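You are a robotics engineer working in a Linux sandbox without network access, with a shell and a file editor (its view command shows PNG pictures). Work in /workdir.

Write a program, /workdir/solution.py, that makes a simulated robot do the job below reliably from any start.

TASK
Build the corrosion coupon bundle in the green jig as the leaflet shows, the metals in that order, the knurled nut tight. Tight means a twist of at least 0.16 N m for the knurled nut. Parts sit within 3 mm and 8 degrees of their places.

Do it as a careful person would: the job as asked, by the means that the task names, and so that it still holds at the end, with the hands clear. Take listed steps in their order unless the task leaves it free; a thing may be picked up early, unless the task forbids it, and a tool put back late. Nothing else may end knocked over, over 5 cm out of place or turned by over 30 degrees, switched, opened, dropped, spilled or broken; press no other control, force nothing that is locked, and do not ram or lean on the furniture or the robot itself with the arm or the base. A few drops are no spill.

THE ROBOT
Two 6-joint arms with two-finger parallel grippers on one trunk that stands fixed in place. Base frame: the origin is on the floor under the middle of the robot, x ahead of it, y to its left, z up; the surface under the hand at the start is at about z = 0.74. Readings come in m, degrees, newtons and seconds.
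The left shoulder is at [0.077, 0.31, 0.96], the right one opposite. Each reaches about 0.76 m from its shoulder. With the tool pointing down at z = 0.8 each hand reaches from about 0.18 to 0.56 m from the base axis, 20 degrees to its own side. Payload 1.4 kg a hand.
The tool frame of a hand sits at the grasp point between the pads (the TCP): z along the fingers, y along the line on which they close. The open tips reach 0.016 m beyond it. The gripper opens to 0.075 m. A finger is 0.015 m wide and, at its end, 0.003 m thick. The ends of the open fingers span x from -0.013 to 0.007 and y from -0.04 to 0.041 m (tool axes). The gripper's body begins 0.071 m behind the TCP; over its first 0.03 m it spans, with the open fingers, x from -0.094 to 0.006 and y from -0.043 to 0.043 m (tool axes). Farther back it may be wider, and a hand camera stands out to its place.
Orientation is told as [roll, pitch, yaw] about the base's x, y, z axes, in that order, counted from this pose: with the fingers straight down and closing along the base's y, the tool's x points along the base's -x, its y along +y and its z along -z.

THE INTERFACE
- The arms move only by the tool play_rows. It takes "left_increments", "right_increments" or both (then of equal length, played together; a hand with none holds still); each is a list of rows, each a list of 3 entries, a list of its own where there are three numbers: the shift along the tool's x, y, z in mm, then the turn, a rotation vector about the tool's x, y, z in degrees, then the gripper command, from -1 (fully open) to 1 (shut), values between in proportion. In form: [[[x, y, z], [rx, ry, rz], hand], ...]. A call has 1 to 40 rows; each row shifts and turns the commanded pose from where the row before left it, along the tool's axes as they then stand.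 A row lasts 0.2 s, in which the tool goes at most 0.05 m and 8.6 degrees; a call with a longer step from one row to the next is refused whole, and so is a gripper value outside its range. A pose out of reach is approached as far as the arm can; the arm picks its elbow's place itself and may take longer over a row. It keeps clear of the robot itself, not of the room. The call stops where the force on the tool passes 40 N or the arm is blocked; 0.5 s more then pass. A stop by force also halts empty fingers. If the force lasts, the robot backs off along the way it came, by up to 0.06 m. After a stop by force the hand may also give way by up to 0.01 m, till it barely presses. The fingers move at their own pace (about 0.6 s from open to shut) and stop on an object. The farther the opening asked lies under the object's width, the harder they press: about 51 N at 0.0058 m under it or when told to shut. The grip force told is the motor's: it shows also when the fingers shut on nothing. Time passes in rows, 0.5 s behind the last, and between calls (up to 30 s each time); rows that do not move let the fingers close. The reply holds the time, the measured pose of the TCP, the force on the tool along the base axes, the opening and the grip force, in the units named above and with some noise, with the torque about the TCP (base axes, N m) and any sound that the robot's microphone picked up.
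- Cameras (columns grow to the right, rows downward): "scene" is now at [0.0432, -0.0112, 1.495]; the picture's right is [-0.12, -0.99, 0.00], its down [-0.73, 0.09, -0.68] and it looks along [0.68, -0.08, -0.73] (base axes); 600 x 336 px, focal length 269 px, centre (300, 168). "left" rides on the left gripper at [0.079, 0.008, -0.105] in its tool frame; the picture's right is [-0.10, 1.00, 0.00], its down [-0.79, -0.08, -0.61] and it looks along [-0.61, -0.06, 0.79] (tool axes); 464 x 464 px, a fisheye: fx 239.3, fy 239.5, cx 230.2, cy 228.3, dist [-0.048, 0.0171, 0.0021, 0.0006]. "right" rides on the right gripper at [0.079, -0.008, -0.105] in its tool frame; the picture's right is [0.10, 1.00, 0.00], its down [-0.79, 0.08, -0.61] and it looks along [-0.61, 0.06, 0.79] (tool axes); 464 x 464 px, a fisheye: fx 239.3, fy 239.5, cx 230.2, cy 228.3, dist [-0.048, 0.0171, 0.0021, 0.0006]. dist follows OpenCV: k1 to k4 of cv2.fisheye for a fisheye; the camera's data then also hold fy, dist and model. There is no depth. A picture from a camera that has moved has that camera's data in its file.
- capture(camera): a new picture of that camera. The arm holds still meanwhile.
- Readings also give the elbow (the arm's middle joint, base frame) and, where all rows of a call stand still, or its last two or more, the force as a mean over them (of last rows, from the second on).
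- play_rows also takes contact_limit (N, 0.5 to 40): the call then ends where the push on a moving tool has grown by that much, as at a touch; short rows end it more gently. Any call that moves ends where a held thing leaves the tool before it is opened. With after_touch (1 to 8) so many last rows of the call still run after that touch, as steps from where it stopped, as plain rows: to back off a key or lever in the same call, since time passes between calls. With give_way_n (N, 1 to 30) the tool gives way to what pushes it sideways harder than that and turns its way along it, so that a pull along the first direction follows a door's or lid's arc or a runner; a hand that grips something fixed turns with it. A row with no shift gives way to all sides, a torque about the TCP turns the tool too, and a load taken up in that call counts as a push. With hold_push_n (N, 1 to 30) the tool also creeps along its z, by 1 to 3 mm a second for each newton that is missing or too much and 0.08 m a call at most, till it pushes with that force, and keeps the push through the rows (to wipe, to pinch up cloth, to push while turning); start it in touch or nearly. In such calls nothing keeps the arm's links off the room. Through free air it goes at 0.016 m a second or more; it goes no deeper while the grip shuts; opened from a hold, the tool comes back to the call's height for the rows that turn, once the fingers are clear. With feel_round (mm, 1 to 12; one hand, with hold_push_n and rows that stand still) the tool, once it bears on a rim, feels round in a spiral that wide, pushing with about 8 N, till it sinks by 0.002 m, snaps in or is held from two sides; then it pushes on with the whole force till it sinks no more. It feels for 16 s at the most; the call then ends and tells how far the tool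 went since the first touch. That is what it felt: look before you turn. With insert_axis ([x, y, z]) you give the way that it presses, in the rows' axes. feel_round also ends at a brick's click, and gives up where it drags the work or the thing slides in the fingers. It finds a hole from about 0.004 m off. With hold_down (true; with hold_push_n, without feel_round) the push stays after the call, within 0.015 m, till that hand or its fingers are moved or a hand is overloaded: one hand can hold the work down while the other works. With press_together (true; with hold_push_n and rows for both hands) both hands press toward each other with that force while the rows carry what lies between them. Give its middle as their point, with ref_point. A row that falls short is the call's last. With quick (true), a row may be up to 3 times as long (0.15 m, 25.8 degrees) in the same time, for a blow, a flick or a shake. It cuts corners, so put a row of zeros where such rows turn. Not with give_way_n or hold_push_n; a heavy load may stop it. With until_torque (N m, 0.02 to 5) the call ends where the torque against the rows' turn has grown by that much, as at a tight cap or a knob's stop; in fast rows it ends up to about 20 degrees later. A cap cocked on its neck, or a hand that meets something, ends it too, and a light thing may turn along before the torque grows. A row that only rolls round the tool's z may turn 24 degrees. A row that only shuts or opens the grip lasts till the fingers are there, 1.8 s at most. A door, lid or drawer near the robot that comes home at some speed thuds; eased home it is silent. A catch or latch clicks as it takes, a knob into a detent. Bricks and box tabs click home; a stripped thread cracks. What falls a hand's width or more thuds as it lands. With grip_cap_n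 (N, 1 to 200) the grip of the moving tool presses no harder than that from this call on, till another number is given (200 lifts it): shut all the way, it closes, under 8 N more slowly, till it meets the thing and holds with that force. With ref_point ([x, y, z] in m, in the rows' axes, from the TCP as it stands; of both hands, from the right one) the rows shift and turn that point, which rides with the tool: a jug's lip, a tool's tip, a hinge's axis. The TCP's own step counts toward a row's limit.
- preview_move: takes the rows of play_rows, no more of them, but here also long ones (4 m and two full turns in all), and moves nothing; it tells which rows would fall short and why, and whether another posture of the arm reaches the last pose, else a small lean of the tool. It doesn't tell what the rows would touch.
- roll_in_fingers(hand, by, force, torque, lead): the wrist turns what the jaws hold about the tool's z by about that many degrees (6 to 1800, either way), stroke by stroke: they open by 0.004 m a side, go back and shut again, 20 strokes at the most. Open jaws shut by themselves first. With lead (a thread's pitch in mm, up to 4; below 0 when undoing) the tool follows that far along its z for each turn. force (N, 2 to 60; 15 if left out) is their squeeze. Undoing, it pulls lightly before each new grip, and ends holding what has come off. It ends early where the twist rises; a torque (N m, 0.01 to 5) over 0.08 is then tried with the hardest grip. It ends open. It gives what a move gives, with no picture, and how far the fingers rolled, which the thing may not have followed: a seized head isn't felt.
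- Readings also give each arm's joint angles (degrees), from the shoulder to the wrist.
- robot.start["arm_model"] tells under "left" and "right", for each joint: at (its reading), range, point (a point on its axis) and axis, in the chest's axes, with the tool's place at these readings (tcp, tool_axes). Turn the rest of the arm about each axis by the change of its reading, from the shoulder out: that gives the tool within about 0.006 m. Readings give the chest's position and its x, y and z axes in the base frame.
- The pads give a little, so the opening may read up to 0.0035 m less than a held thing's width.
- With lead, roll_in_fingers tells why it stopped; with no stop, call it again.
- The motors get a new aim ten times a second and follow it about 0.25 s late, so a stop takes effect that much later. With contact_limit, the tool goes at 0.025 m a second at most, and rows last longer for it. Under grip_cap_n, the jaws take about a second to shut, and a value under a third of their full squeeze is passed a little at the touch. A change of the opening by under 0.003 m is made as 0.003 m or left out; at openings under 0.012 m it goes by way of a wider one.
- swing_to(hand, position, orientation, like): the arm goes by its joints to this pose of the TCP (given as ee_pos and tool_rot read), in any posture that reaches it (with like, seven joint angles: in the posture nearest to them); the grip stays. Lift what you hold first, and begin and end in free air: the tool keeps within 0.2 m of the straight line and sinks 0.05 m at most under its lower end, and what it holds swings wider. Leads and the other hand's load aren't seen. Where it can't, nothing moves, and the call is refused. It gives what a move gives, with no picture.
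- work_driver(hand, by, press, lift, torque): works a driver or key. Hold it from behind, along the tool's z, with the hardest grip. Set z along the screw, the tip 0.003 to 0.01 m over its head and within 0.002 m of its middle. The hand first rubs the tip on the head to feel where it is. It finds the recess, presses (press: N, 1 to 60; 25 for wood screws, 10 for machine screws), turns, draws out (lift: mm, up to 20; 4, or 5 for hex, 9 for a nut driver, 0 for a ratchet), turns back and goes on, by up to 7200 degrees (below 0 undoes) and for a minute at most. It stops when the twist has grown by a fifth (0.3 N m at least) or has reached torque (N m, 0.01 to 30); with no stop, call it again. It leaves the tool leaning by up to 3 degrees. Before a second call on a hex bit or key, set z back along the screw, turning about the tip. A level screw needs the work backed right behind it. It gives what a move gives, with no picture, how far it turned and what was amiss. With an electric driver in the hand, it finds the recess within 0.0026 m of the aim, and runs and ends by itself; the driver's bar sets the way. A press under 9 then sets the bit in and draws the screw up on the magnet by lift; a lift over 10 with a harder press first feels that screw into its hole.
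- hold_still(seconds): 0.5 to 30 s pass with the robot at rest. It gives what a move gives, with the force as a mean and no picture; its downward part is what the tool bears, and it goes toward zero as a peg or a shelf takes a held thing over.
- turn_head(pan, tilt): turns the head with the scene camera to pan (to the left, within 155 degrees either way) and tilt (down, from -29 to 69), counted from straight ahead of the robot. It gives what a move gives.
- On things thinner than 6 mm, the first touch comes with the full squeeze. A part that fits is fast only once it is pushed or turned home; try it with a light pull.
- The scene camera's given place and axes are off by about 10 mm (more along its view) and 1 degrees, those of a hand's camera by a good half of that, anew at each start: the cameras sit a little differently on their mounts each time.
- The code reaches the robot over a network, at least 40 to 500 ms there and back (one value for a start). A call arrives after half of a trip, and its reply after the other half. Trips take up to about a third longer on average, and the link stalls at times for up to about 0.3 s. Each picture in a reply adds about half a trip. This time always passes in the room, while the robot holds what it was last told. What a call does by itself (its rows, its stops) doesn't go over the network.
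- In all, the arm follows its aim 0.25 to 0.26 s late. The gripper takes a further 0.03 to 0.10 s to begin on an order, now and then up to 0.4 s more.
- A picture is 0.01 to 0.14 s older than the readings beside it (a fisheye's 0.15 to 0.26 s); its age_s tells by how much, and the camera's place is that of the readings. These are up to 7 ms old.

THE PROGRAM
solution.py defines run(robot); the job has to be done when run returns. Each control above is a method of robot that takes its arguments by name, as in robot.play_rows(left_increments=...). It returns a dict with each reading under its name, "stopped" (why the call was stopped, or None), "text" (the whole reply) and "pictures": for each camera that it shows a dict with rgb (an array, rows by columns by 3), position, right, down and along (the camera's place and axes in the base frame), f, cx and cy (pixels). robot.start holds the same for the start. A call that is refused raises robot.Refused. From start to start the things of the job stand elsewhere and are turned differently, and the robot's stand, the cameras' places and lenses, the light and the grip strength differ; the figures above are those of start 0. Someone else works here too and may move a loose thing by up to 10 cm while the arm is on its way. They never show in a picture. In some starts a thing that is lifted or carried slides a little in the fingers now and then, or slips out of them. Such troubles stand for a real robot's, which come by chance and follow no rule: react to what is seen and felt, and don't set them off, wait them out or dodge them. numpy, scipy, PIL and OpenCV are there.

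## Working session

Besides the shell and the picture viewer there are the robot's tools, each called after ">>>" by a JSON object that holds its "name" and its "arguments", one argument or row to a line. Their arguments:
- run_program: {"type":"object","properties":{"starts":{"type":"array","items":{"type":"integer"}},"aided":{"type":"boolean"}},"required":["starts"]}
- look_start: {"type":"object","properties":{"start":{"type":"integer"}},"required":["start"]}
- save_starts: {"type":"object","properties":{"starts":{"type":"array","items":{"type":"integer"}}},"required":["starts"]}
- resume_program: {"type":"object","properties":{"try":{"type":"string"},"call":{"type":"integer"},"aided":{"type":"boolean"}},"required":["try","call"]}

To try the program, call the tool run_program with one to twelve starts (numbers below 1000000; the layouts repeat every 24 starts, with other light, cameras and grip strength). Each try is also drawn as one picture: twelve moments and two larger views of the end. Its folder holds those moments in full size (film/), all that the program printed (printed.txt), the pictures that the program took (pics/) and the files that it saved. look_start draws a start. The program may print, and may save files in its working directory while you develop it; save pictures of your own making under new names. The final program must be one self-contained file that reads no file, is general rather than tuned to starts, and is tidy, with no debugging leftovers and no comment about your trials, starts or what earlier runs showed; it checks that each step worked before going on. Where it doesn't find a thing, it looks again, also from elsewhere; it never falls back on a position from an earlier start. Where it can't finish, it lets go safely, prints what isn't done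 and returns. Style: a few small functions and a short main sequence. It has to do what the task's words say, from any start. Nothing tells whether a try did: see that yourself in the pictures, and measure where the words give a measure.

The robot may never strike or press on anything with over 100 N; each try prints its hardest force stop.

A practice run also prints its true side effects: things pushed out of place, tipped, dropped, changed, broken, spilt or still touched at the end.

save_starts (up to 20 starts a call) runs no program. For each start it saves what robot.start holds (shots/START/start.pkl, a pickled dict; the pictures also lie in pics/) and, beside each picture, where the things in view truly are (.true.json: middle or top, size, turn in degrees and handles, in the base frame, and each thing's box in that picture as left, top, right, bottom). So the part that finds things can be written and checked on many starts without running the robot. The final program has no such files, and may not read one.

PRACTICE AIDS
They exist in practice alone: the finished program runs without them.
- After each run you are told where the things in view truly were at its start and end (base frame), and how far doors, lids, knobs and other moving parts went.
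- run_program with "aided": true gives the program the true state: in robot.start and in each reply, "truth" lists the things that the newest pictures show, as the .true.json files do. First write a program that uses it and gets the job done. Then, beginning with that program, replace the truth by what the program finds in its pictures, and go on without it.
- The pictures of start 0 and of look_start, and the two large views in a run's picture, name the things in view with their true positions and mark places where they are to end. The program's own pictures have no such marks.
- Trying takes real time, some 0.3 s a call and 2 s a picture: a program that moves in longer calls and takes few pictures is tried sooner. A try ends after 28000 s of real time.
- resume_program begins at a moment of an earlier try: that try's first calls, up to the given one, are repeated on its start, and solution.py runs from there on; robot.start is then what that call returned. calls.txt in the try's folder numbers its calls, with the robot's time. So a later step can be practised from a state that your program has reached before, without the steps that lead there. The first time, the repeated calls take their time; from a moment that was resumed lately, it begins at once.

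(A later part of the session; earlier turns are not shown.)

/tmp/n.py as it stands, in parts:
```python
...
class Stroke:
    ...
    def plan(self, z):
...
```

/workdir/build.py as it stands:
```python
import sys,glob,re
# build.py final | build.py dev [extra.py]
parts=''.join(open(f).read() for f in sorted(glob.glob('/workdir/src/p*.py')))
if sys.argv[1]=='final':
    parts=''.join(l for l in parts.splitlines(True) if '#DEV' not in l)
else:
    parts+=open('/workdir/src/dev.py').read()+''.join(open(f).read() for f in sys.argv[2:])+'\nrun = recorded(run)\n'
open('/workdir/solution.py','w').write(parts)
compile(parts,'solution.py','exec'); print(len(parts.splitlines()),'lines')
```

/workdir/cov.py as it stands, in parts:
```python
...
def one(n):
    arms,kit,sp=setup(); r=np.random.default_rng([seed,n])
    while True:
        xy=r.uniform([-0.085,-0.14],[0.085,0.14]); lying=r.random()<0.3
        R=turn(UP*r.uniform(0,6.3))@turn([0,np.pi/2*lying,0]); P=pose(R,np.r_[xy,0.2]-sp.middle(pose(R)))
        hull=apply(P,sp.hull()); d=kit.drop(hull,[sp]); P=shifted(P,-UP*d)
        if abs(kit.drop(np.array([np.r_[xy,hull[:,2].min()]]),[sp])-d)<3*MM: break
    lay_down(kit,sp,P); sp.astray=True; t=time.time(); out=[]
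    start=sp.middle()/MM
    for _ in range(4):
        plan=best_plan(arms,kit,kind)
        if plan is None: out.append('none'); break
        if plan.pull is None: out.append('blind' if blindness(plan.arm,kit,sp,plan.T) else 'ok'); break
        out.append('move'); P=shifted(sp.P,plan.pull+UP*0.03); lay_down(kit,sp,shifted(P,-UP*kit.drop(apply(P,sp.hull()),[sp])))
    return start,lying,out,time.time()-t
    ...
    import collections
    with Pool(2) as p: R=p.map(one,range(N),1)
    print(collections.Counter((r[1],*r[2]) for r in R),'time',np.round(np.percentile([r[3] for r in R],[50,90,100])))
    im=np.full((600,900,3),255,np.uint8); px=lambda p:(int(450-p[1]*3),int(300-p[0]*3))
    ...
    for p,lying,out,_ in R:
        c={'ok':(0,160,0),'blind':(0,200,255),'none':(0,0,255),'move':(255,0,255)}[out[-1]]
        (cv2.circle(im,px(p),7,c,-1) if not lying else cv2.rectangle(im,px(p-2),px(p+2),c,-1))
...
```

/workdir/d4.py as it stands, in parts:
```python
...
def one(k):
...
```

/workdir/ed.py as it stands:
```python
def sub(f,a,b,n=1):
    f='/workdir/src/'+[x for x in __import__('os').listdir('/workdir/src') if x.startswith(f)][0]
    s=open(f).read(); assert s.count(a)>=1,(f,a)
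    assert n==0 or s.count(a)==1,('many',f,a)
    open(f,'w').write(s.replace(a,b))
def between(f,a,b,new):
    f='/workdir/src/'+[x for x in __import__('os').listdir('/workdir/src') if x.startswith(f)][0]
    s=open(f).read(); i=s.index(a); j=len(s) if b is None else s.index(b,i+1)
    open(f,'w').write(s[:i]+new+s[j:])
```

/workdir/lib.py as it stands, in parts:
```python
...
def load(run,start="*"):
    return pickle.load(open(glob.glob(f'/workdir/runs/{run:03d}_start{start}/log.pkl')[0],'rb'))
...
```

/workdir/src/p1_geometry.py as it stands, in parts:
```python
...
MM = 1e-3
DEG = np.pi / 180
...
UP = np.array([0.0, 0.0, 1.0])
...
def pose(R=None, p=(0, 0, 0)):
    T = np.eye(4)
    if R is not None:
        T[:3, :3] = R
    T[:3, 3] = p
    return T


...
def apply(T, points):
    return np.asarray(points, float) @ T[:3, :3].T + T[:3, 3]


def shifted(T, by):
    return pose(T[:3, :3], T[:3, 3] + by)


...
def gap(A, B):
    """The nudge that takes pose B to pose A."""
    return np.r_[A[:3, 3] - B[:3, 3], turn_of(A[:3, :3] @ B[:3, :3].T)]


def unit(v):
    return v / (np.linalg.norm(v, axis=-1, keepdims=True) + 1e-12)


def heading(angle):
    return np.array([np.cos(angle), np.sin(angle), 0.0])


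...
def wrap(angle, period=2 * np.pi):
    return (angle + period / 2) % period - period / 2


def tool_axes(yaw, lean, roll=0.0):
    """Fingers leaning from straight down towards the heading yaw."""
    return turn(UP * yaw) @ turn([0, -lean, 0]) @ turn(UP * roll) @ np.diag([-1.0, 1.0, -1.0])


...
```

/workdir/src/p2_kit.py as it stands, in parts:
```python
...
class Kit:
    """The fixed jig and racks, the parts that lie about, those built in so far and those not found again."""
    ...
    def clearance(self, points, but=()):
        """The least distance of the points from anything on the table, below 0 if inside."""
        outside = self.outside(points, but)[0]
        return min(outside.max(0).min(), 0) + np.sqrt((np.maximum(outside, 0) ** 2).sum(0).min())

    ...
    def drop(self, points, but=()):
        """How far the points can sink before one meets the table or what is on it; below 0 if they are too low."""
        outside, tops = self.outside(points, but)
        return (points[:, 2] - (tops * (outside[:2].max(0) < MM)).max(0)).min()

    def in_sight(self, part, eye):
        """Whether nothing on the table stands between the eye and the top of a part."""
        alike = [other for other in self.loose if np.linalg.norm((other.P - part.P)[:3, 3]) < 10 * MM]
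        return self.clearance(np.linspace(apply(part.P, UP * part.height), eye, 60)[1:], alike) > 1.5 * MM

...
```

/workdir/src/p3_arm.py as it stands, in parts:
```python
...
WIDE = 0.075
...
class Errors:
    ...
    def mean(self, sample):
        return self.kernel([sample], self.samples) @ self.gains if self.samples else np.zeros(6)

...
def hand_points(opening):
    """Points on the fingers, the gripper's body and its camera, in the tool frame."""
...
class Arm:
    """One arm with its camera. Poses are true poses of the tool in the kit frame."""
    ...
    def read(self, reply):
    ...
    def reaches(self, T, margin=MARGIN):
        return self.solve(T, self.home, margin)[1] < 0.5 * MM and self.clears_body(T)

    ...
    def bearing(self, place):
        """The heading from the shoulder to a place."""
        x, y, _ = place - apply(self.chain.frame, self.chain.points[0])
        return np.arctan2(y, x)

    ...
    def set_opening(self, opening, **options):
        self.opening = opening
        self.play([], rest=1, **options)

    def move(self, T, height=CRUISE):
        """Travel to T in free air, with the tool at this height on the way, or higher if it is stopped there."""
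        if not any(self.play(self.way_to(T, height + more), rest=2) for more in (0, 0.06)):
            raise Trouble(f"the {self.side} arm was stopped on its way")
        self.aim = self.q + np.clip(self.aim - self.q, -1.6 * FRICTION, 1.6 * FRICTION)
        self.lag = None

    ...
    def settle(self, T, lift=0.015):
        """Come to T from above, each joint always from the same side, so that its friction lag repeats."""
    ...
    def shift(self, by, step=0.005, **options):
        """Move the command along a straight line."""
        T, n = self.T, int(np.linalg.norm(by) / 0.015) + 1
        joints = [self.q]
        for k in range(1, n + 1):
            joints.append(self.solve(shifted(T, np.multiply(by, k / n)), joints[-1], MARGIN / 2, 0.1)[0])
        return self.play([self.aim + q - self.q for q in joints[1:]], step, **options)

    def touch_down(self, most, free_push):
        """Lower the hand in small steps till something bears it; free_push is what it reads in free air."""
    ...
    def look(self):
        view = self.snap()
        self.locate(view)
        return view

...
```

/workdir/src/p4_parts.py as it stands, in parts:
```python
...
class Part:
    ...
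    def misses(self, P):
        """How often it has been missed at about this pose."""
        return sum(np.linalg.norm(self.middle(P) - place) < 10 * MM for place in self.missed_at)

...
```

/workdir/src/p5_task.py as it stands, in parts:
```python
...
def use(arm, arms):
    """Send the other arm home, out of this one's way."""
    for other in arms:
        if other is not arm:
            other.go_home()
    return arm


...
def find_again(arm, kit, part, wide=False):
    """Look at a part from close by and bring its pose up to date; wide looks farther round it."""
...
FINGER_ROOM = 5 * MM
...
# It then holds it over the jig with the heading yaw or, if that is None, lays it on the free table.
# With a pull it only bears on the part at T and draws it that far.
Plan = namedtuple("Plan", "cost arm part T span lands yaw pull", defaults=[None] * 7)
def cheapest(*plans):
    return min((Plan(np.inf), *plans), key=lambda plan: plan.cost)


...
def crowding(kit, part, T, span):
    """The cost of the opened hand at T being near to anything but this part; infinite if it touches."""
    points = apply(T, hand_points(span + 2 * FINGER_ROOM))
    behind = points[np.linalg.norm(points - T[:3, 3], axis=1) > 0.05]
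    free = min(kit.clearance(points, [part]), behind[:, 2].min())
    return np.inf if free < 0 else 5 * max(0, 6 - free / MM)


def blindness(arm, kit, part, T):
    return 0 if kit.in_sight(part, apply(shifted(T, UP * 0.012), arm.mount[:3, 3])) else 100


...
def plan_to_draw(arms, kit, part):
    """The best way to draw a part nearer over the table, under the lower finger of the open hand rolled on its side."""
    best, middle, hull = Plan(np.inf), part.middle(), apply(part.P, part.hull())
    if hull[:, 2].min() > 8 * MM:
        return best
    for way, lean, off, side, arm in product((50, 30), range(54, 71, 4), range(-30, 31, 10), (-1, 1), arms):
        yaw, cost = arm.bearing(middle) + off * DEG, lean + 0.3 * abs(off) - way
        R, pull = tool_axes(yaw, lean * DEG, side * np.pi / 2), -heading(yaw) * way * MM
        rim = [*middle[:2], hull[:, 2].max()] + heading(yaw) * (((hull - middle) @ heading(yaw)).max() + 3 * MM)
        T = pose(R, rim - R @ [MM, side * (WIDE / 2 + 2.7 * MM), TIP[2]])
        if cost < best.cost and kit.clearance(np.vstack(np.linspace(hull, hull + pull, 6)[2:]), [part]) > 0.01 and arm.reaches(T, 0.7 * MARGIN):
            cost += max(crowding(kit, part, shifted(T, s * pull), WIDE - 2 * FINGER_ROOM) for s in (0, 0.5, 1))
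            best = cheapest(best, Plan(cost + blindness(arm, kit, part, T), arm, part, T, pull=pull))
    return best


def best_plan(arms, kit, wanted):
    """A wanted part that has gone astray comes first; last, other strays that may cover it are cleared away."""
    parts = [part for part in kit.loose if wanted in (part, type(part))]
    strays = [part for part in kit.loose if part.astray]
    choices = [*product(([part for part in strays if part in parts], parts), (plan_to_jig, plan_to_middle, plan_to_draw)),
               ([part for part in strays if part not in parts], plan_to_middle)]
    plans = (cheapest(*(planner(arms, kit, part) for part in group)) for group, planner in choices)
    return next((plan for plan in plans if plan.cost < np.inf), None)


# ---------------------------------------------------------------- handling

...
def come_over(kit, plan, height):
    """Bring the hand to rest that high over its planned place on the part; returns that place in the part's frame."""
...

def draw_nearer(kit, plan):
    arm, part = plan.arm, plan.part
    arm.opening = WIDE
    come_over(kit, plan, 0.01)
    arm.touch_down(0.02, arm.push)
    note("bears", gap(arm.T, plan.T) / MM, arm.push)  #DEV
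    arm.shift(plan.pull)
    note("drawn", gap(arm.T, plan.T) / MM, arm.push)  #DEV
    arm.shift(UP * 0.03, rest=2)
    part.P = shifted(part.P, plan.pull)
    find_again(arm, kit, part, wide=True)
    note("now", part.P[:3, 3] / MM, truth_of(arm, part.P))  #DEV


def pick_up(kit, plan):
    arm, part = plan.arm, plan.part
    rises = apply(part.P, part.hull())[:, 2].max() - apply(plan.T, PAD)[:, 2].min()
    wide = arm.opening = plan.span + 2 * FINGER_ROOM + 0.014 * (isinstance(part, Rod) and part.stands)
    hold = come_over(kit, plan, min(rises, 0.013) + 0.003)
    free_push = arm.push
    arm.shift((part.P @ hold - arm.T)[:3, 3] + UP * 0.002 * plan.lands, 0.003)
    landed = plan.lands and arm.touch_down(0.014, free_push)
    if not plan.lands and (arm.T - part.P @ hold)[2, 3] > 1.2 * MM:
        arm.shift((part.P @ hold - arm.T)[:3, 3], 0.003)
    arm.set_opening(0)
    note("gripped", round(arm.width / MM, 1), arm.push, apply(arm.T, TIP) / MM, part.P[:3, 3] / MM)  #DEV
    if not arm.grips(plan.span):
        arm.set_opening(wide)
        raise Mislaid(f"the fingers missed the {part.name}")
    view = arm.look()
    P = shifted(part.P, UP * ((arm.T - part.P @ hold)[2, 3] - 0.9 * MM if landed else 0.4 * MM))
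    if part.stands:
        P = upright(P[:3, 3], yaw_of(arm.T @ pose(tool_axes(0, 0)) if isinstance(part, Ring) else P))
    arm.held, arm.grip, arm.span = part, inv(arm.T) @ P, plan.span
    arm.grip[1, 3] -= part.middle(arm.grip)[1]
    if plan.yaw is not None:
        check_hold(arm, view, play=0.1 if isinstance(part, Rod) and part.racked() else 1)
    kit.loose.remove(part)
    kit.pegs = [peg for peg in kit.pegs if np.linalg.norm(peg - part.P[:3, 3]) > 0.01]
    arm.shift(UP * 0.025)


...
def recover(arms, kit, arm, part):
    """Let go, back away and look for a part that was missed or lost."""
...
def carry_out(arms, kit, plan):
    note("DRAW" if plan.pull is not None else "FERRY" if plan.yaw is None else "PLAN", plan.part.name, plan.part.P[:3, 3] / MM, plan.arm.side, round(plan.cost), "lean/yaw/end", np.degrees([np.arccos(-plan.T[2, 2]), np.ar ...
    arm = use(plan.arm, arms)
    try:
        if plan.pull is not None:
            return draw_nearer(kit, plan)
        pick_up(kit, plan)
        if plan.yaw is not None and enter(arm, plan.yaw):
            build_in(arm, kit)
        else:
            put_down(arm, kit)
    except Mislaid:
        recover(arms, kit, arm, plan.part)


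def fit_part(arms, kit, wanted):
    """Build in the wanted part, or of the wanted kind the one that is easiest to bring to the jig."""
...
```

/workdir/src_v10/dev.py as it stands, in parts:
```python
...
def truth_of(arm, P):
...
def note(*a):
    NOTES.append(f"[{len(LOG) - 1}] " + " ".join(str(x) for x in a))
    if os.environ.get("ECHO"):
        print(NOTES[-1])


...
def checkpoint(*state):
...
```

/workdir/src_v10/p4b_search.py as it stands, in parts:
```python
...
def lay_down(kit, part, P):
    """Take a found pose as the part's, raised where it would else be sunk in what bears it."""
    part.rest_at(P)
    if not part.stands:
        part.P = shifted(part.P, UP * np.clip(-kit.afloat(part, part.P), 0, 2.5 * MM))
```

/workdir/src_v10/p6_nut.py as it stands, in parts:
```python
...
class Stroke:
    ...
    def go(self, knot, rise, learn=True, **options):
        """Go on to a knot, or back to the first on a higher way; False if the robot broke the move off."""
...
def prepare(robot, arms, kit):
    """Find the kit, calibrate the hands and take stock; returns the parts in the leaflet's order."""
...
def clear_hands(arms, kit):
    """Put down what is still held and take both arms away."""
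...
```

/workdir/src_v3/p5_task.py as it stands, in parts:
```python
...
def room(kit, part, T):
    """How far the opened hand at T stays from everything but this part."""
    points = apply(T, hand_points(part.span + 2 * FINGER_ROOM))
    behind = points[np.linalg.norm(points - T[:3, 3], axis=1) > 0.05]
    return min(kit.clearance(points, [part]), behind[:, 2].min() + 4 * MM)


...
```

View /workdir/v/a.png

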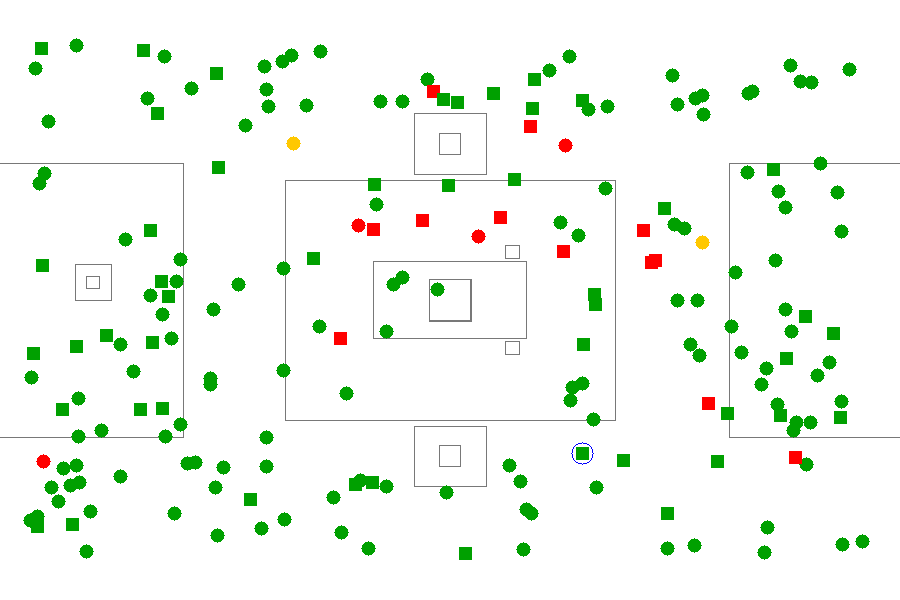

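```bash
cd /workdir && export OMP_NUM_THREADS=1 && cp cov.pkl cov0.pkl && python - <<'E'
from ed import *
sub('p2_','''    def in_sight(self, part, eye):''','''    def room(self, place, but):
        """The level distance from a place to the nearest thing that stands higher than what lies under it."""
        outside, tops = self.outside([place], but)
        away = np.hypot(*np.maximum(outside[:2], 0))
        return away[tops > tops[away == 0].max(initial=0)].min(initial=1)

    def in_sight(self, part, eye):''')
between('p5_','def best_plan(','# ---------------------------------------------------------------- handling','''def plan_to_push(arms, kit, part):
    """The best way to push a part out of a corner, with a side or the straight edge of the shut fingers."""
    ways, middle, hull, fingers = [], part.middle(), apply(part.P, part.hull()), hand_points(0)
    for angle, way in product(np.arange(0, 360, 15) * DEG, (20, 40, 60)):
        pull = heading(angle) * way * MM
        if kit.clearance(np.vstack(np.linspace(hull, hull + pull, 9)[1:]), [part]) > -2 * MM:
            cost = (way + pull[0] / MM) / 4 - 4 * min(kit.room(middle + pull, [part]) / MM, 30)
            for side, skew, lean, arm in product((-90, 90, 180), (0, -15, 15), range(-18, 55, 9), arms):
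                yaw = angle + (side + skew) * DEG
                off = abs(wrap(yaw - arm.bearing(middle))) / DEG
                ways += [(cost + abs(lean - 9) / 2 + 2 * abs(skew) + 0.08 * off, arm, tool_axes(yaw, lean * DEG), pull)] * int(off < 115)
    best = Plan(np.inf)
    for cost, arm, R, pull in sorted(ways, key=lambda way: way[0]):
        if cost > best.cost:
            break
        tips, along = fingers @ R.T, unit(pull)
        tips = tips[tips[:, 2] < tips[:, 2].min() + part.height]
        behind = ((tips - tips.mean(0)) @ along).max() - ((hull - middle) @ along).min() + 3 * MM
        T = pose(R, middle - tips.mean(0) - along * behind)
        T[2, 3] -= kit.drop(apply(T, fingers), [part])
        if tips[:, 2].min() + T[2, 3] > middle[2] + MM:
            continue
        path = [shifted(T, s * pull) for s in np.linspace(0, 1, 7)]
        if all(kit.drop(apply(A, fingers), [part]) > -0.5 * MM for A in path):
            cost += max(crowding(kit, part, shifted(A, UP * 0.005), -2 * FINGER_ROOM) for A in path) + blindness(arm, kit, part, T)
            if cost < best.cost and arm.reaches(T) and arm.reaches(path[-1]):
                best = Plan(cost, arm, part, T, 0, pull=pull)
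    return best


def best_plan(arms, kit, wanted):
    """A wanted part that has gone astray comes first; one that is hard to grip is shifted; last, strays that may cover it go."""
    parts = [part for part in kit.loose if wanted in (part, type(part))]
    strays = [part for part in kit.loose if part.astray]
    planners = plan_to_jig, plan_to_middle, plan_to_draw, plan_to_push
    choices = [([part for part in parts if part.misses(part.P) % 3 == 2], plan_to_push),
               *product(([part for part in strays if part in parts], parts), planners),
               ([part for part in strays if part not in parts], plan_to_middle)]
    plans = (cheapest(*(planner(arms, kit, part) for part in group)) for group, planner in choices)
    return next((plan for plan in plans if plan.cost < np.inf), None)


''')
sub('p5_','arm, part, T, pull=pull))','arm, part, T, WIDE, pull=pull))')
sub('p5_','# With a pull it only bears on the part at T and draws it that far.','# With a pull the fingers, open by span, only come down at T and shift the part that far.')
between('p5_','def draw_nearer(','def pick_up(','''def shift_part(kit, plan):
    arm, part = plan.arm, plan.part
    arm.opening = plan.span
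    come_over(kit, plan, 0.01 if plan.span else 0.016)
    arm.touch_down(0.026, arm.push)
    note("bears", gap(arm.T, plan.T) / MM, arm.push)  #DEV
    arm.shift(plan.pull, contact_limit=20)
    note("drawn", gap(arm.T, plan.T) / MM, arm.push)  #DEV
    arm.shift(UP * 0.03, rest=2)
    part.missed_at += (part.middle(),)
    part.P = shifted(part.P, plan.pull)
    lay_down(kit, part, shifted(part.P, -UP * max(0, kit.drop(apply(part.P, part.hull()), [part]))))
    find_again(arm, kit, part, wide=True)
    note("now", part.P[:3, 3] / MM, truth_of(arm, part.P))  #DEV


''')
sub('p5_','return draw_nearer(kit, plan)','return shift_part(kit, plan)')
sub('p5_','note("DRAW" if plan.pull is not None','note(("DRAW" if plan.span else "PUSH") if plan.pull is not None')
E
python - <<'E'
s=open('/workdir/cov.py').read()
s=s.replace("with Pool(2) as p: R=p.map(one,range(N),1)","""todo=range(N)
    if os.environ.get('ONLY'): todo=[n for n,r in enumerate(pickle.load(open(os.environ['ONLY'],'rb'))) if r[2]!=['ok']]
    with Pool(2) as p: R=p.map(one,todo,1)
    if os.environ.get('ONLY'):
        for r in R: print(r[0],r[1],r[2],round(r[3]))""")
s=s.replace("out.append('move');","out.append('%s %s y%.0f l%.0f %s c%.0f'%('draw' if plan.span else 'push',plan.arm.side[0],np.degrees(np.arctan2(-plan.T[0,1],plan.T[1,1])),np.degrees(np.arccos(-plan.T[2,2])),np.round(plan.pull[:2]/MM),plan.cost));")
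s=s.replace("(r[1],*r[2])","(r[1],len(r[2]),r[2][-1][:5])").replace("'move':(255,0,255)}[out[-1]]","}.get(out[-1],(255,0,255))")
open('/workdir/cov.py','w').write(s)
E
ONLY=cov0.pkl timeout 570 python cov.py 16 6 200 0
```

```text
[ 23.3 -64.5   6.9] True ['push r y90 l36 [40.  0.] c-38', 'ok'] 13
[-13.   36.6  26.9] True ['push l y-0 l18 [-60.   0.] c-95', 'ok'] 29
[26.6  9.2 26.9] True ['push l y-90 l45 [ 0. 40.] c-72', 'ok'] 12
[23.5 25.4 26.9] True ['push l y-45 l27 [-28.  28.] c-78', 'ok'] 13
[52.1 52.1  4. ] False ['blind'] 1
[ 19.1 -84.2   4. ] False ['blind'] 1
[24.9 30.4 24. ] False ['push l y-15 l27 [-58.  16.] c-87', 'ok'] 10
[-53.9 135.4   4. ] False ['push l y90 l0 [ -0. -60.] c-26', 'ok'] 16
[ 12.5 -67.    6.9] True ['push r y90 l36 [60.  0.] c-59', 'ok'] 13
[-34.6 -86.1   6.9] True ['push r y-0 l18 [-60.   0.] c-98', 'ok'] 33
[21.1 -9.7 24. ] False ['none'] 19
[69.5  5.6  6.9] True ['push l y-75 l45 [39. 10.] c-74', 'ok'] 20
[-51.1 -44.3   6.9] True ['draw r y152 l54 [-23. -44.] c36', 'ok'] 22
[ 13.2 -68.7   6.9] True ['push r y90 l36 [60.  0.] c-67', 'ok'] 11
[ 27.6 -17.   26.9] True ['push l y-90 l45 [-5. 19.] c35', 'none'] 18
[ -52.7 -115.3    6.9] True ['push r y-90 l0 [ 0. 40.] c-37', 'ok'] 27
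[ 16.2 -37.9  26.9] True ['push r y45 l45 [-14. -14.] c-72', 'ok'] 13
[ 51.6 -38.7   4. ] False ['push r y90 l45 [ -0. -20.] c-16', 'blind'] 20
[ 57.7 -26.7   6.9] True ['push r y90 l45 [ 10. -39.] c-49', 'ok'] 19
Counter({(True, 2, 'ok'): 12, (False, 1, 'blind'): 2, (False, 2, 'ok'): 2, (False, 1, 'none'): 1, (True, 2, 'none'): 1, (False, 2, 'blind'): 1}) time [16. 27. 33.]
```

```bash
cd /workdir && export OMP_NUM_THREADS=1 && python - <<'E'
from ed import *
sub('p5_','''    for angle, way in product(np.arange(0, 360, 15) * DEG, (20, 40, 60)):
''','''    if kit.room(middle, [part]) > part.span / 2 + 0.02:
        return Plan(np.inf)
    for angle, way in product(np.arange(0, 360, 15) * DEG, (20, 40, 60)):
''')
sub('p5_','4 * min(kit.room(middle + pull, [part]) / MM, 30)','4 * min(kit.room(middle + pull, [part]) - part.span / 2, 0.023) / MM')
sub('p5_','plan_to_middle, plan_to_draw, plan_to_push','plan_to_middle, plan_to_push, plan_to_draw')
E
cat > corner.py <<'E'

DEV_NUT = False
def run(robot):
    kit = Kit()
    arms = [Arm(robot, side, kit) for side in ("left", "right")]
    rnd = np.random.default_rng(int(abs(robot.start["left_ee_pos"][0]) * 1e4) + 1)
    steps = prepare(robot, arms, kit)
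    for wanted in steps[:2]: fit_part(arms, kit, wanted)
    zones = [(-52, -46, -40, 40), (-30, 35, 62, 82), (-30, 35, -86, -62), (20, 30, -30, 30), (-58, -52, 95, 200), (-58, -52, -200, -100), (48, 55, -45, 45), (-30, -20, -30, 30)]
    for n in range(5):
        checkpoint(arms, kit, steps, Spacer)
        try:
            plan = best_plan(arms, kit, Spacer)
            if plan.pull is not None or plan.yaw is None:
                fit_part(arms, kit, Spacer); continue
            arm, part = use(plan.arm, arms), plan.part
            try:
                pick_up(kit, plan)
                for _ in range(300):
                    z = zones[rnd.integers(len(zones))]
                    place = np.array([rnd.uniform(*z[:2]), rnd.uniform(*z[2:]), 0]) * MM
                    place[2] = 0.2 - kit.drop(place + [[0, 0, 0.2]]) + rnd.uniform(0.015, 0.03)
                    T = pose(tool_axes(arm.bearing(place) + rnd.uniform(-1.5, 1.5), rnd.uniform(0, 55) * DEG))
                    T[:3, 3] = place - part.middle(T @ arm.grip)
                    if crowding(kit, part, T, 0.014) < 5 and arm.reaches(T): break
                arm.move(shifted(T, UP * 0.05)); arm.look(); arm.settle(T)
                note("INJECT", place / MM)
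                arm.set_opening(0.024)
            except Mislaid: pass
            recover(arms, kit, arm, part)
            if rnd.random() < 0.7 and part in kit.loose: part.missed_at = (part.middle(),) * 2
            fit_part(arms, kit, Spacer)
        except (Trouble, robot.Refused) as t:
            note("FAILED", repr(t))
            for a in arms: a.held = None; a.set_opening(WIDE)
            kit.loose = [p for p in kit.loose if not p.astray]
    clear_hands(arms, kit)
E
timeout 570 python d4.py 2>&1 | cut -c1-220; python build.py dev corner.py
```

```text
0 155s ferry spa [171. 209.] l l36 c30 | ferry spa [126.  -8.] r l36 c31
1 118s ferry spa [128.   7.] l l39 c33
2 90s 
3 57s 
4 103s ferry spa [145. -99.] r l42 c37
5 220s DRAW spa [ 275. -226.] r l62 c15 50 | ferry spa [ 226. -215.] r l48 c42
6 169s DRAW spa [184.  83.] l l54 c4 50 | ferry spa [140. 105.] l l39 c33
7 76s 
1991 lines
```

```bash
cd /workdir && export OMP_NUM_THREADS=1 && ps aux --sort=-%cpu | head -5 | cut -c1-150; pkill -f d4.py; cat > prof.py <<'E'
import sys,cProfile,pstats
exec(open('d4.py').read().split("if __name__")[0])
cProfile.run('print(one(3))','/tmp/p.out')
pstats.Stats('/tmp/p.out').sort_stats('cumtime').print_stats(16)
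E
timeout 300 python prof.py | cut -c1-130 | grep -v '^$' | head -22
```

```text
USER       PID %CPU %MEM    VSZ   RSS TTY      STAT START   TIME COMMAND
root     12872  0.5  0.0      0     0 ?        I    14:28   1:29 [kdamond.0]
root         1  0.3  0.3  67444 14756 ?        S<Ll Dec30   6:38 /process_api --firecracker-init --addr 0.0.0.0:2024 --max-ws-buffer-size 32768 --bloc
root        43  0.0  0.0      0     0 ?        SN   Dec30   0:17 [khugepaged]
3 105s 
Thu Dec 31 18:47:50 2026    /tmp/p.out
         54252505 function calls (54066604 primitive calls) in 104.953 seconds
   Ordered by: cumulative time
   List reduced from 232 to 16 due to restriction <16>
   ncalls  tottime  percall  cumtime  percall filename:lineno(function)
        1    0.000    0.000  104.953  104.953 {built-in method builtins.exec}
        1    0.000    0.000  104.953  104.953 <string>:1(<module>)
        1    0.001    0.001  104.953  104.953 <string>:5(one)
       15    0.000    0.000  104.951    6.997 solution.py:1438(best_plan)
       30    0.000    0.000  104.950    3.498 solution.py:1447(<genexpr>)
185775/15    0.030    0.000  104.950    6.997 {built-in method builtins.next}
      120    0.000    0.000  104.950    0.875 solution.py:1446(<genexpr>)
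       30    0.012    0.000  104.949    3.498 solution.py:1320(plan_to_jig)
      715    0.119    0.000  104.918    0.147 solution.py:1308(best_heading)
     3870    0.017    0.000   69.258    0.018 solution.py:610(reaches)
     3870    0.112    0.000   69.225    0.018 solution.py:603(solve)
    11610    1.939    0.000   60.615    0.005 solution.py:476(inverse)
     5891    2.931    0.000   30.904    0.005 solution.py:1296(crowding)
    10207    3.030    0.000   29.286    0.003 solution.py:362(clearance)
    10207   19.225    0.002   23.456    0.002 solution.py:357(outside)
```

>>> {"name": "run_program", "arguments": {
  "starts": [1,3,8,13,16,20],
  "aided": true
}}

```text
start 1: the program ran to its end; ended at 2473 s after 2494 calls; force stops 0; side effects: none; picture: runs/041_start1/film.png
truly, at the start (base frame, m): tie rod middle [0.511, -0.125, 0.79], turned -90.0 degrees; end plate middle [0.511, -0.185, 0.766], turned 0.0 degrees; copper coupon middle [0.511, 0.235, 0.766], turned 0.0 degrees; spacer middle [0.521, -0.468, 0.744], turned 165.0 degrees; lead coupon middle [0.511, 0.119, 0.766], turned 0.0 degrees; spacer middle [0.427, -0.085, 0.744], turned 135.0 degrees; brass coupon middle [0.511, 0.351, 0.766], turned 0.0 degrees; iron coupon middle [0.511, 0.177, 0.766], turned 0.0 degrees; spacer middle [0.41, 0.012, 0.744], turned 55.0 degrees; aluminium coupon middle [0.511, 0.293, 0.766], turned 0.0 degrees; end plate middle [0.511, -0.243, 0.766], turned 0.0 degrees; knurled nut middle [0.398, -0.284, 0.746], turned -117.0 degrees
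truly, at the end (base frame, m): tie rod middle [0.505, 0.0, 0.795], turned -90.0 degrees; end plate middle [0.505, 0.0, 0.762], turned -90.0 degrees; spacer middle [0.505, 0.0, 0.8], turned -63.0 degrees; copper coupon middle [0.511, 0.235, 0.766], turned 0.0 degrees; spacer middle [0.505, 0.0, 0.776], turned 155.0 degrees; lead coupon middle [0.511, 0.119, 0.766], turned 0.0 degrees; spacer middle [0.505, 0.0, 0.768], turned 89.0 degrees; brass coupon middle [0.511, 0.351, 0.766], turned 0.0 degrees; spacer middle [0.505, 0.0, 0.792], turned 53.0 degrees; iron coupon middle [0.511, 0.177, 0.766], turned 0.0 degrees; spacer middle [0.505, 0.0, 0.784], turned -20.0 degrees; aluminium coupon middle [0.511, 0.293, 0.766], turned 0.0 degrees; spacer middle [0.633, 0.008, 0.744], turned 66.0 degrees; end plate middle [0.511, -0.243, 0.766], turned 0.0 degrees; knurled nut middle [0.398, -0.284, 0.746], turned -117.0 degrees
calls 2495 real s 2897 cpu 613

start 3: the program ran to its end; ended at 1891 s after 1203 calls; force stops 0; side effects: none; picture: runs/041_start3/film.png
truly, at the start (base frame, m): tie rod middle [0.511, -0.075, 0.79], turned -90.0 degrees; end plate middle [0.511, -0.135, 0.766], turned 0.0 degrees; copper coupon middle [0.511, 0.285, 0.766], turned 0.0 degrees; spacer middle [0.463, 0.112, 0.744], turned -14.0 degrees; lead coupon middle [0.511, 0.169, 0.766], turned 0.0 degrees; spacer middle [0.365, -0.243, 0.744], turned -146.0 degrees; brass coupon middle [0.511, 0.401, 0.766], turned 0.0 degrees; spacer middle [0.415, 0.022, 0.744], turned 67.0 degrees; iron coupon middle [0.511, 0.227, 0.766], turned 0.0 degrees; spacer middle [0.363, 0.063, 0.744], turned 147.0 degrees; aluminium coupon middle [0.511, 0.343, 0.766],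 turned 0.0 degrees; spacer middle [0.39, 0.235, 0.744], turned 154.0 degrees; end plate middle [0.511, -0.193, 0.766], turned 0.0 degrees; knurled nut middle [0.3, -0.19, 0.746], turned -98.0 degrees
truly, at the end (base frame, m): tie rod middle [0.505, 0.05, 0.795], turned -90.0 degrees; end plate middle [0.505, 0.05, 0.762], turned -90.0 degrees; spacer middle [0.505, 0.05, 0.8], turned 123.0 degrees; copper coupon middle [0.511, 0.285, 0.766], turned 0.0 degrees; spacer middle [0.463, 0.112, 0.744], turned -14.0 degrees; lead coupon middle [0.511, 0.169, 0.766], turned 0.0 degrees; spacer middle [0.505, 0.05, 0.792], turned -111.0 degrees; brass coupon middle [0.511, 0.401, 0.766], turned 0.0 degrees; spacer middle [0.505, 0.05, 0.784], turned 114.0 degrees; iron coupon middle [0.511, 0.227, 0.766], turned 0.0 degrees; spacer middle [0.505, 0.05, 0.776], turned 57.0 degrees; aluminium coupon middle [0.511, 0.343, 0.766], turned 0.0 degrees; spacer middle [0.505, 0.05, 0.768], turned -159.0 degrees; end plate middle [0.511, -0.193, 0.766], turned 0.0 degrees; knurled nut middle [0.3, -0.19, 0.746], turned -98.0 degrees
calls 1204 real s 2114 cpu 380

start 8: the program ran to its end; ended at 1085 s after 565 calls; force stops 0; side effects: none; picture: runs/041_start8/film.png
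truly, at the start (base frame, m): tie rod middle [0.511, -0.275, 0.79], turned -90.0 degrees; end plate middle [0.511, -0.335, 0.766], turned 0.0 degrees; spacer middle [0.438, -0.217, 0.744], turned 75.0 degrees; copper coupon middle [0.511, 0.085, 0.766], turned 0.0 degrees; spacer middle [0.398, -0.221, 0.744], turned 120.0 degrees; lead coupon middle [0.511, -0.031, 0.766], turned 0.0 degrees; brass coupon middle [0.511, 0.201, 0.766], turned 0.0 degrees; iron coupon middle [0.511, 0.027, 0.766], turned 0.0 degrees; aluminium coupon middle [0.511, 0.143, 0.766], turned 0.0 degrees; end plate middle [0.511, -0.393, 0.766], turned 0.0 degrees; knurled nut middle [0.47, -0.595, 0.746], turned -3.0 degrees
truly, at the end (base frame, m): tie rod middle [0.505, -0.15, 0.795], turned -90.0 degrees; end plate middle [0.505, -0.15, 0.762], turned 89.0 degrees; copper coupon middle [0.511, 0.085, 0.766], turned 0.0 degrees; lead coupon middle [0.511, -0.031, 0.766], turned 0.0 degrees; brass coupon middle [0.511, 0.201, 0.766], turned 0.0 degrees; spacer middle [0.505, -0.15, 0.792], turned -113.0 degrees; iron coupon middle [0.511, 0.027, 0.766], turned 0.0 degrees; aluminium coupon middle [0.511, 0.143, 0.766], turned 0.0 degrees; spacer middle [0.505, -0.15, 0.784], turned -71.0 degrees; end plate middle [0.511, -0.393, 0.766], turned 0.0 degrees; knurled nut middle [0.47, -0.595, 0.746], turned -3.0 degrees
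calls 566 real s 1320 cpu 228

start 13: the program ran to its end; ended at 2179 s after 1740 calls; force stops 1, the hardest at 94 N; side effects: none; picture: runs/041_start13/film.png
truly, at the start (base frame, m): tie rod middle [0.511, -0.225, 0.79], turned -90.0 degrees; end plate middle [0.511, -0.285, 0.766], turned 0.0 degrees; copper coupon middle [0.511, 0.135, 0.766], turned 0.0 degrees; lead coupon middle [0.511, 0.019, 0.766], turned 0.0 degrees; spacer middle [0.444, -0.156, 0.744], turned 104.0 degrees; brass coupon middle [0.511, 0.251, 0.766], turned 0.0 degrees; spacer middle [0.316, 0.19, 0.744], turned -173.0 degrees; iron coupon middle [0.511, 0.077, 0.766], turned 0.0 degrees; spacer middle [0.421, 0.267, 0.744], turned 157.0 degrees; aluminium coupon middle [0.511, 0.193, 0.766], turned 0.0 degrees; end plate middle [0.511, -0.343, 0.766], turned 0.0 degrees; knurled nut middle [0.779, -0.332, 0.746], turned -2.0 degrees
truly, at the end (base frame, m): tie rod middle [0.505, -0.1, 0.795], turned -90.0 degrees; end plate middle [0.505, -0.1, 0.762], turned -90.0 degrees; spacer middle [0.505, -0.1, 0.768], turned -21.0 degrees; copper coupon middle [0.511, 0.135, 0.766], turned 0.0 degrees; spacer middle [0.505, -0.1, 0.792], turned -110.0 degrees; lead coupon middle [0.511, 0.019, 0.766], turned 0.0 degrees; spacer middle [0.505, -0.1, 0.784], turned -27.0 degrees; brass coupon middle [0.511, 0.251, 0.766], turned 0.0 degrees; spacer middle [0.505, -0.1, 0.776], turned 159.0 degrees; iron coupon middle [0.511, 0.077, 0.766], turned 0.0 degrees; spacer middle [0.421, 0.267, 0.744], turned 157.0 degrees; aluminium coupon middle [0.511, 0.193, 0.766], turned 0.0 degrees; spacer middle [0.505, -0.1, 0.8], turned -68.0 degrees; end plate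 middle [0.511, -0.343, 0.766], turned 0.0 degrees; knurled nut middle [0.779, -0.332, 0.746], turned -2.0 degrees
calls 1741 real s 2531 cpu 523

start 16: the program ran to its end; ended at 2669 s after 1142 calls; force stops 0; side effects: none; picture: runs/041_start16/film.png
truly, at the start (base frame, m): tie rod middle [0.511, -0.125, 0.79], turned -90.0 degrees; end plate middle [0.511, -0.185, 0.766], turned 0.0 degrees; spacer middle [0.462, -0.318, 0.744], turned 4.0 degrees; copper coupon middle [0.511, 0.235, 0.766], turned 0.0 degrees; spacer middle [0.548, -0.376, 0.744], turned -88.0 degrees; lead coupon middle [0.511, 0.119, 0.766], turned 0.0 degrees; spacer middle [0.508, -0.439, 0.744], turned 11.0 degrees; brass coupon middle [0.511, 0.351, 0.766], turned 0.0 degrees; iron coupon middle [0.511, 0.177, 0.766], turned 0.0 degrees; spacer middle [0.431, 0.047, 0.744], turned -123.0 degrees; aluminium coupon middle [0.511, 0.293, 0.766], turned 0.0 degrees; end plate middle [0.511, -0.243, 0.766], turned 0.0 degrees; knurled nut middle [0.721, -0.224, 0.746], turned 126.0 degrees
truly, at the end (base frame, m): tie rod middle [0.505, 0.0, 0.795], turned -90.0 degrees; end plate middle [0.505, 0.0, 0.762], turned -89.0 degrees; spacer middle [0.451, -0.134, 0.744], turned 29.0 degrees; copper coupon middle [0.511, 0.235, 0.766], turned 0.0 degrees; lead coupon middle [0.511, 0.119, 0.766], turned 0.0 degrees; brass coupon middle [0.511, 0.351, 0.766], turned 0.0 degrees; spacer middle [0.505, 0.0, 0.792], turned 67.0 degrees; iron coupon middle [0.511, 0.177, 0.766], turned 0.0 degrees; aluminium coupon middle [0.511, 0.293, 0.766], turned 0.0 degrees; spacer middle [0.568, 0.029, 0.746], turned -57.0 degrees; end plate middle [0.511, -0.243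, 0.766], turned 0.0 degrees; knurled nut middle [0.721, -0.224, 0.746], turned 126.0 degrees
calls 1143 real s 2879 cpu 619

start 20: the program ran to its end; ended at 2444 s after 1913 calls; force stops 0; side effects: none; picture: runs/041_start20/film.png
truly, at the start (base frame, m): tie rod middle [0.511, -0.175, 0.79], turned -90.0 degrees; end plate middle [0.511, -0.235, 0.766], turned 0.0 degrees; spacer middle [0.66, -0.429, 0.744], turned -126.0 degrees; copper coupon middle [0.511, 0.185, 0.766], turned 0.0 degrees; spacer middle [0.611, -0.044, 0.744], turned 87.0 degrees; lead coupon middle [0.511, 0.069, 0.766], turned 0.0 degrees; spacer middle [0.412, -0.087, 0.744], turned 164.0 degrees; brass coupon middle [0.511, 0.301, 0.766], turned 0.0 degrees; iron coupon middle [0.511, 0.127, 0.766], turned 0.0 degrees; aluminium coupon middle [0.511, 0.243, 0.766], turned 0.0 degrees; spacer middle [0.579, -0.014, 0.744], turned -162.0 degrees; end plate middle [0.511, -0.293, 0.766], turned 0.0 degrees; knurled nut middle [0.403, -0.453, 0.746], turned -51.0 degrees
truly, at the end (base frame, m): tie rod middle [0.505, -0.05, 0.795], turned -90.0 degrees; end plate middle [0.505, -0.05, 0.762], turned -92.0 degrees; copper coupon middle [0.511, 0.185, 0.766], turned 0.0 degrees; lead coupon middle [0.511, 0.069, 0.766], turned 0.0 degrees; brass coupon middle [0.511, 0.301, 0.766], turned 0.0 degrees; iron coupon middle [0.511, 0.127, 0.766], turned 0.0 degrees; aluminium coupon middle [0.511, 0.243, 0.766], turned 0.0 degrees; spacer middle [0.505, -0.05, 0.8], turned 130.0 degrees; end plate middle [0.511, -0.293, 0.766], turned 0.0 degrees; knurled nut middle [0.403, -0.453, 0.746], turned -51.0 degrees
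calls 1914 real s 2715 cpu 514
```

```bash
cd /workdir && cat > evs.py <<'E'
import sys,glob,re
for d in sorted(glob.glob('/workdir/runs/%03d_start%s'%(int(sys.argv[1]),sys.argv[2] if len(sys.argv)>2 else '*'))):
    print('==',d.split('/')[-1]); on=False
    for l in open(d+'/notes.txt'):
        w=l.split()
        if len(w)<2: continue
        l=re.sub(r'\s+',' ',l.strip()).replace('lean/yaw/end ','').replace('true-est ','te ').replace('[ ','[').replace(' ]',']').replace('spacer ','')
        l=re.sub(r'(\d)\.\d?(?=[ \]])',r'\1',l) if w[1] not in('SEATED',) else l
        if w[1] in('INJECT','LOST'): on=True
        if w[1] in ('CHECKPOINT',): on=False
        if w[1] in ('FAILED','TROUBLE') or on and w[1] in ('INJECT','LOST','FOUND','PUSH','DRAW','FERRY','PLAN','GONE','now') or w[1]=='BROKEN' and 'as much as was asked' not in l: print(l[:95])
        elif on and w[1]=='gripped' and not 5<float(w[2])<55: print(w[0],'miss')
        elif on and w[1]=='SEATED': print(l[:22])
E
python evs.py 41 13; python evs.py 41 16
```

```text
== 041_start13
[122] INJECT [-12 -76 22]
[123] LOST 24.299999999999997 [-21 -85 26]
[156] FOUND [-7 -61 9] axis [29 -94 18] te space [0 -0 -3] tilt 90
[156] PUSH [-8 -58 8] right 31 [36 -0 0] 0 None
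[177] GONE [-29 -58 6] 0.30303030303030304
[210] FOUND [50 -177 15] axis [84 -1 54] te end p [-42 -65 11] tilt 0
[260] FERRY [46 -177 13] right 23 [6 -0 0] 14 True
[268] miss
[302] FOUND [-22 -62 7] axis [26 -95 15] te space [30 -11 -3] tilt 0
[302] PUSH [-23 -58 7] right 23 [27 -0 0] 0 None
[321] now [-43 -57 7] te space [5 0 -1] tilt 90
[321] PUSH [-43 -57 7] right 10 [18 120 0] 0 None
[340] GONE [-33 -75 6] 0.15789473684210525
[373] FOUND [-32 -65 4] axis [0 0 100] te space [1 1 2] tilt 90
[373] PLAN [-32 -65 0] right 54 [18 75 0] 14 True
[379] BROKEN OFF stopped in row 1 (right hand): the force on the tool passed its limit at 94 N 
[379] miss
[413] FOUND [-13 -81 4] axis [0 0 100] te space [0 0 0] tilt 180
[413] FOUND [17 -75 4] axis [0 0 100] te space [-0 0 0] tilt 0
[413] PLAN [17 -75 0] right 28 [18 90 0] 14 True
[438] SEATED 0.67 te s
[541] INJECT [25 77 29]
[542] LOST 23.900000000000002 [28 80 39]
[575] FOUND [24 69 7] axis [4 35 94] te lead [-18 50 20] tilt 0
[575] PUSH [24 68 3] right -5 [18 -15 0] 0 None
[593] GONE [4 75 2] 0.2878787878787879
[626] FOUND [11 72 7] axis [-22 -30 93] te lead [-5 46 20] tilt 0
[626] FERRY [12 73 3] right 35 [12 21 0] 14 True
[644] PLAN [-142 101 0] right 9 [6 45 0] 14 True
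[648] GONE [-139 95 0] 0.3181818181818182
[681] FOUND [-142 95 8] axis [-97 -22 4] te space [0 0 -2] tilt 90
[943] FERRY [-138 95 8] right 40 [30 13 0] 14 True
[967] PLAN [-145 100 0] right 9 [6 45 0] 14 True
[994] SEATED 0.7 te sp
[1011] INJECT [20 -29 38]
[1012] LOST 23.599999999999998 [23 -29 48]
[1045] FOUND [36 -49 24] axis [0 0 100] te space [0 -0 0] tilt 180
[1045] FERRY [36 -49 20] right 12 [6 1 0] 14 True
[1069] PLAN [-140 102 0] right 9 [6 45 0] 14 True
[1093] SEATED 0.64 te 
[1108] INJECT [-48 -5 28]
[1109] LOST 23.599999999999998 [-49 1 38]
[1141] FOUND [-72 25 7] axis [-42 91 5] te space [-0 -0 -1] tilt 90
[1309] FERRY [-70 22 6] left 39 [30 -65 0] 14 True
[1326] BROKEN OFF stopped in row 23 (left hand): the held thing left the tool; the commanded po
[1326] LOST 0 [-148 98 49]
[1358] FOUND [-111 147 6] axis [-63 77 1] te space [-0 0 -0] tilt 90
[1685] FERRY [-109 144 6] left 40 [30 -50 0] 14 True
[1711] PLAN [-142 102 0] right 9 [6 45 0] 14 True
[1737] SEATED 0.61 te 
== 041_start16
[116] INJECT [-25 25 42]
[117] LOST 23 [-27 33 52]
[149] FOUND [-26 21 26] axis [0 0 100] te end p [26 -21 -2] tilt 0
[149] FERRY [-26 21 22] left 27 [30 -44 0] 14 True
[155] GONE [-25 21 23] 0.30303030303030304
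[187] FOUND [-26 21 26] axis [0 0 100] te end p [26 -21 -2] tilt 0
[187] FERRY [-26 21 22] left 28 [30 -44 0] 14 True
[208] PLAN [-140 7 0] left 25 [21 -45 0] 14 True
[233] SEATED 0.35 te e
[265] FOUND [25 5 24] axis [0 0 100] te end p [-25 -5 0] tilt 0
[265] PUSH [25 5 20] left -25 [45 -90 0] 0 None
[279] GONE [25 46 20] 0.3484848484848485
[311] FOUND [27 41 24] axis [0 0 100] te end p [-27 -41 0] tilt 0
[311] FERRY [27 41 20] left 19 [15 -28 0] 14 True
[331] PLAN [-141 5 0] left 26 [21 -45 0] 14 True
[360] SEATED 0.82 te s
[376] INJECT [-51 0 29]
[377] LOST 24 [-59 2 38]
[410] FOUND [-65 -22 7] axis [97 -26 6] te space [-0 0 -1] tilt 90
[502] FERRY [-69 -21 6] left 56 [36 -14 0] 14 True
[528] PLAN [-138 5 0] left 25 [21 -45 0] 14 True
[555] SEATED 0.71 te s
[568] INJECT [-56 -173 25]
[569] LOST 23 [-58 -172 34]
[602] FOUND [-52 -164 4] axis [0 0 100] te space [-0 0 0] tilt 0
[602] PUSH [-52 -164 0] right 25 [9 -90 0] 0 None
[620] now [-53 -150 1] te space [0 -1 -1] tilt 0
[620] PUSH [-53 -150 1] right 25 [9 -90 0] 0 None
[638] now [-52 -137 0] te space [-0 0 -0] tilt 0
[638] PUSH [-52 -137 0] right 4 [0 0 0] 0 None
[655] now [-42 -96 0] te space [-10 -35 -0] tilt 0
[655] PLAN [43 -375 -0] right 29 [24 -15 0] 14 True
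[681] SEATED 0.59 te s
[696] INJECT [26 29 49]
[697] LOST 24.099999999999998 [24 36 56]
[729] FOUND [-52 -131 4] axis [0 0 100] te space [-0 -0 0] tilt 0
[729] PUSH [-52 -131 0] right 29 [9 90 0] 0 None
[746] now [-53 -145 0] te space [0 0 -0] tilt 0
[746] PUSH [-53 -145 0] right 23 [9 90 0] 0 None
[764] now [-53 -159 1] te space [0 0 -1] tilt 0
[764] PUSH [-53 -159 1] right 21 [9 -90 0] 0 None
[781] now [-53 -144 0] te space [-0 0 -0] tilt 0
[781] PUSH [-53 -144 0] right 23 [9 90 0] 0 None
[799] now [-53 -157 0] te space [0 -0 -0] tilt 0
[799] PUSH [-53 -157 0] right 20 [9 -90 0] 0 None
[817] now [-53 -142 0] te space [0 -0 -0] tilt 0
[817] PUSH [-53 -142 0] right 23 [9 90 0] 0 None
[835] now [-53 -156 0] te space [0 0 -0] tilt 0
[835] PUSH [-53 -156 0] right 23 [9 -90 0] 0 None
[851] now [-52 -141 0] te space [-0 -0 -0] tilt 0
[851] PUSH [-52 -141 0] right 24 [9 90 0] 0 None
[869] now [-52 -157 0] te space [-0 -0 -0] tilt 0
[869] PUSH [-52 -157 0] right 25 [9 -90 0] 0 None
[883] now [-52 -142 0] te space [-0 -0 -0] tilt 0
[883] PUSH [-52 -142 0] right 28 [9 90 0] 0 None
[901] now [-52 -156 1] te space [-0 0 -1] tilt 0
[901] PUSH [-52 -156 1] right 29 [9 -90 0] 0 None
[918] now [-52 -142 0] te space [-0 0 -0] tilt 0
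[918] PUSH [-52 -142 0] right 27 [9 90 0] 0 None
[935] now [-53 -156 0] te space [-0 0 -0] tilt 0
[935] PUSH [-53 -156 0] right 22 [9 -90 0] 0 None
[951] now [-53 -143 0] te space [-0 -0 -0] tilt 0
[951] PUSH [-53 -143 0] right 17 [9 90 0] 0 None
[968] now [-53 -157 0] te space [-0 0 -0] tilt 0
[968] PUSH [-53 -157 0] right 19 [9 -90 0] 0 None
[984] now [-53 -140 0] te space [-0 -0 -0] tilt 0
[984] PUSH [-53 -140 0] right 16 [9 90 0] 0 None
[998] now [-54 -152 0] te space [-0 -0 -0] tilt 0
[998] PUSH [-54 -152 0] right 18 [9 -90 0] 0 None
[1015] now [-53 -138 1] te space [-0 -0 -1] tilt 0
[1015] PUSH [-53 -138 1] right 17 [9 90 0] 0 None
[1033] now [-53 -153 0] te space [-0 -0 -0] tilt 0
[1033] FAILED Trouble('the could not be brought to the jig')
[1050] INJECT [-54 -160 23]
[1051] LOST 24 [-58 -160 33]
[1083] FOUND [-53 -153 4] axis [0 0 100] te space [-0 -0 0] tilt 0
[1083] PUSH [-53 -153 0] right 18 [9 90 0] 0 None
[1099] now [-54 -162 2] te space [0 -4 9] tilt 62
[1099] PUSH [-54 -162 2] right 11 [9 -90 0] 0 None
[1114] now [-58 -155 2]
[1114] PLAN [-58 -155 2] right 45 [24 0 0] 14 True
[1139] SEATED 0.58 te 
```

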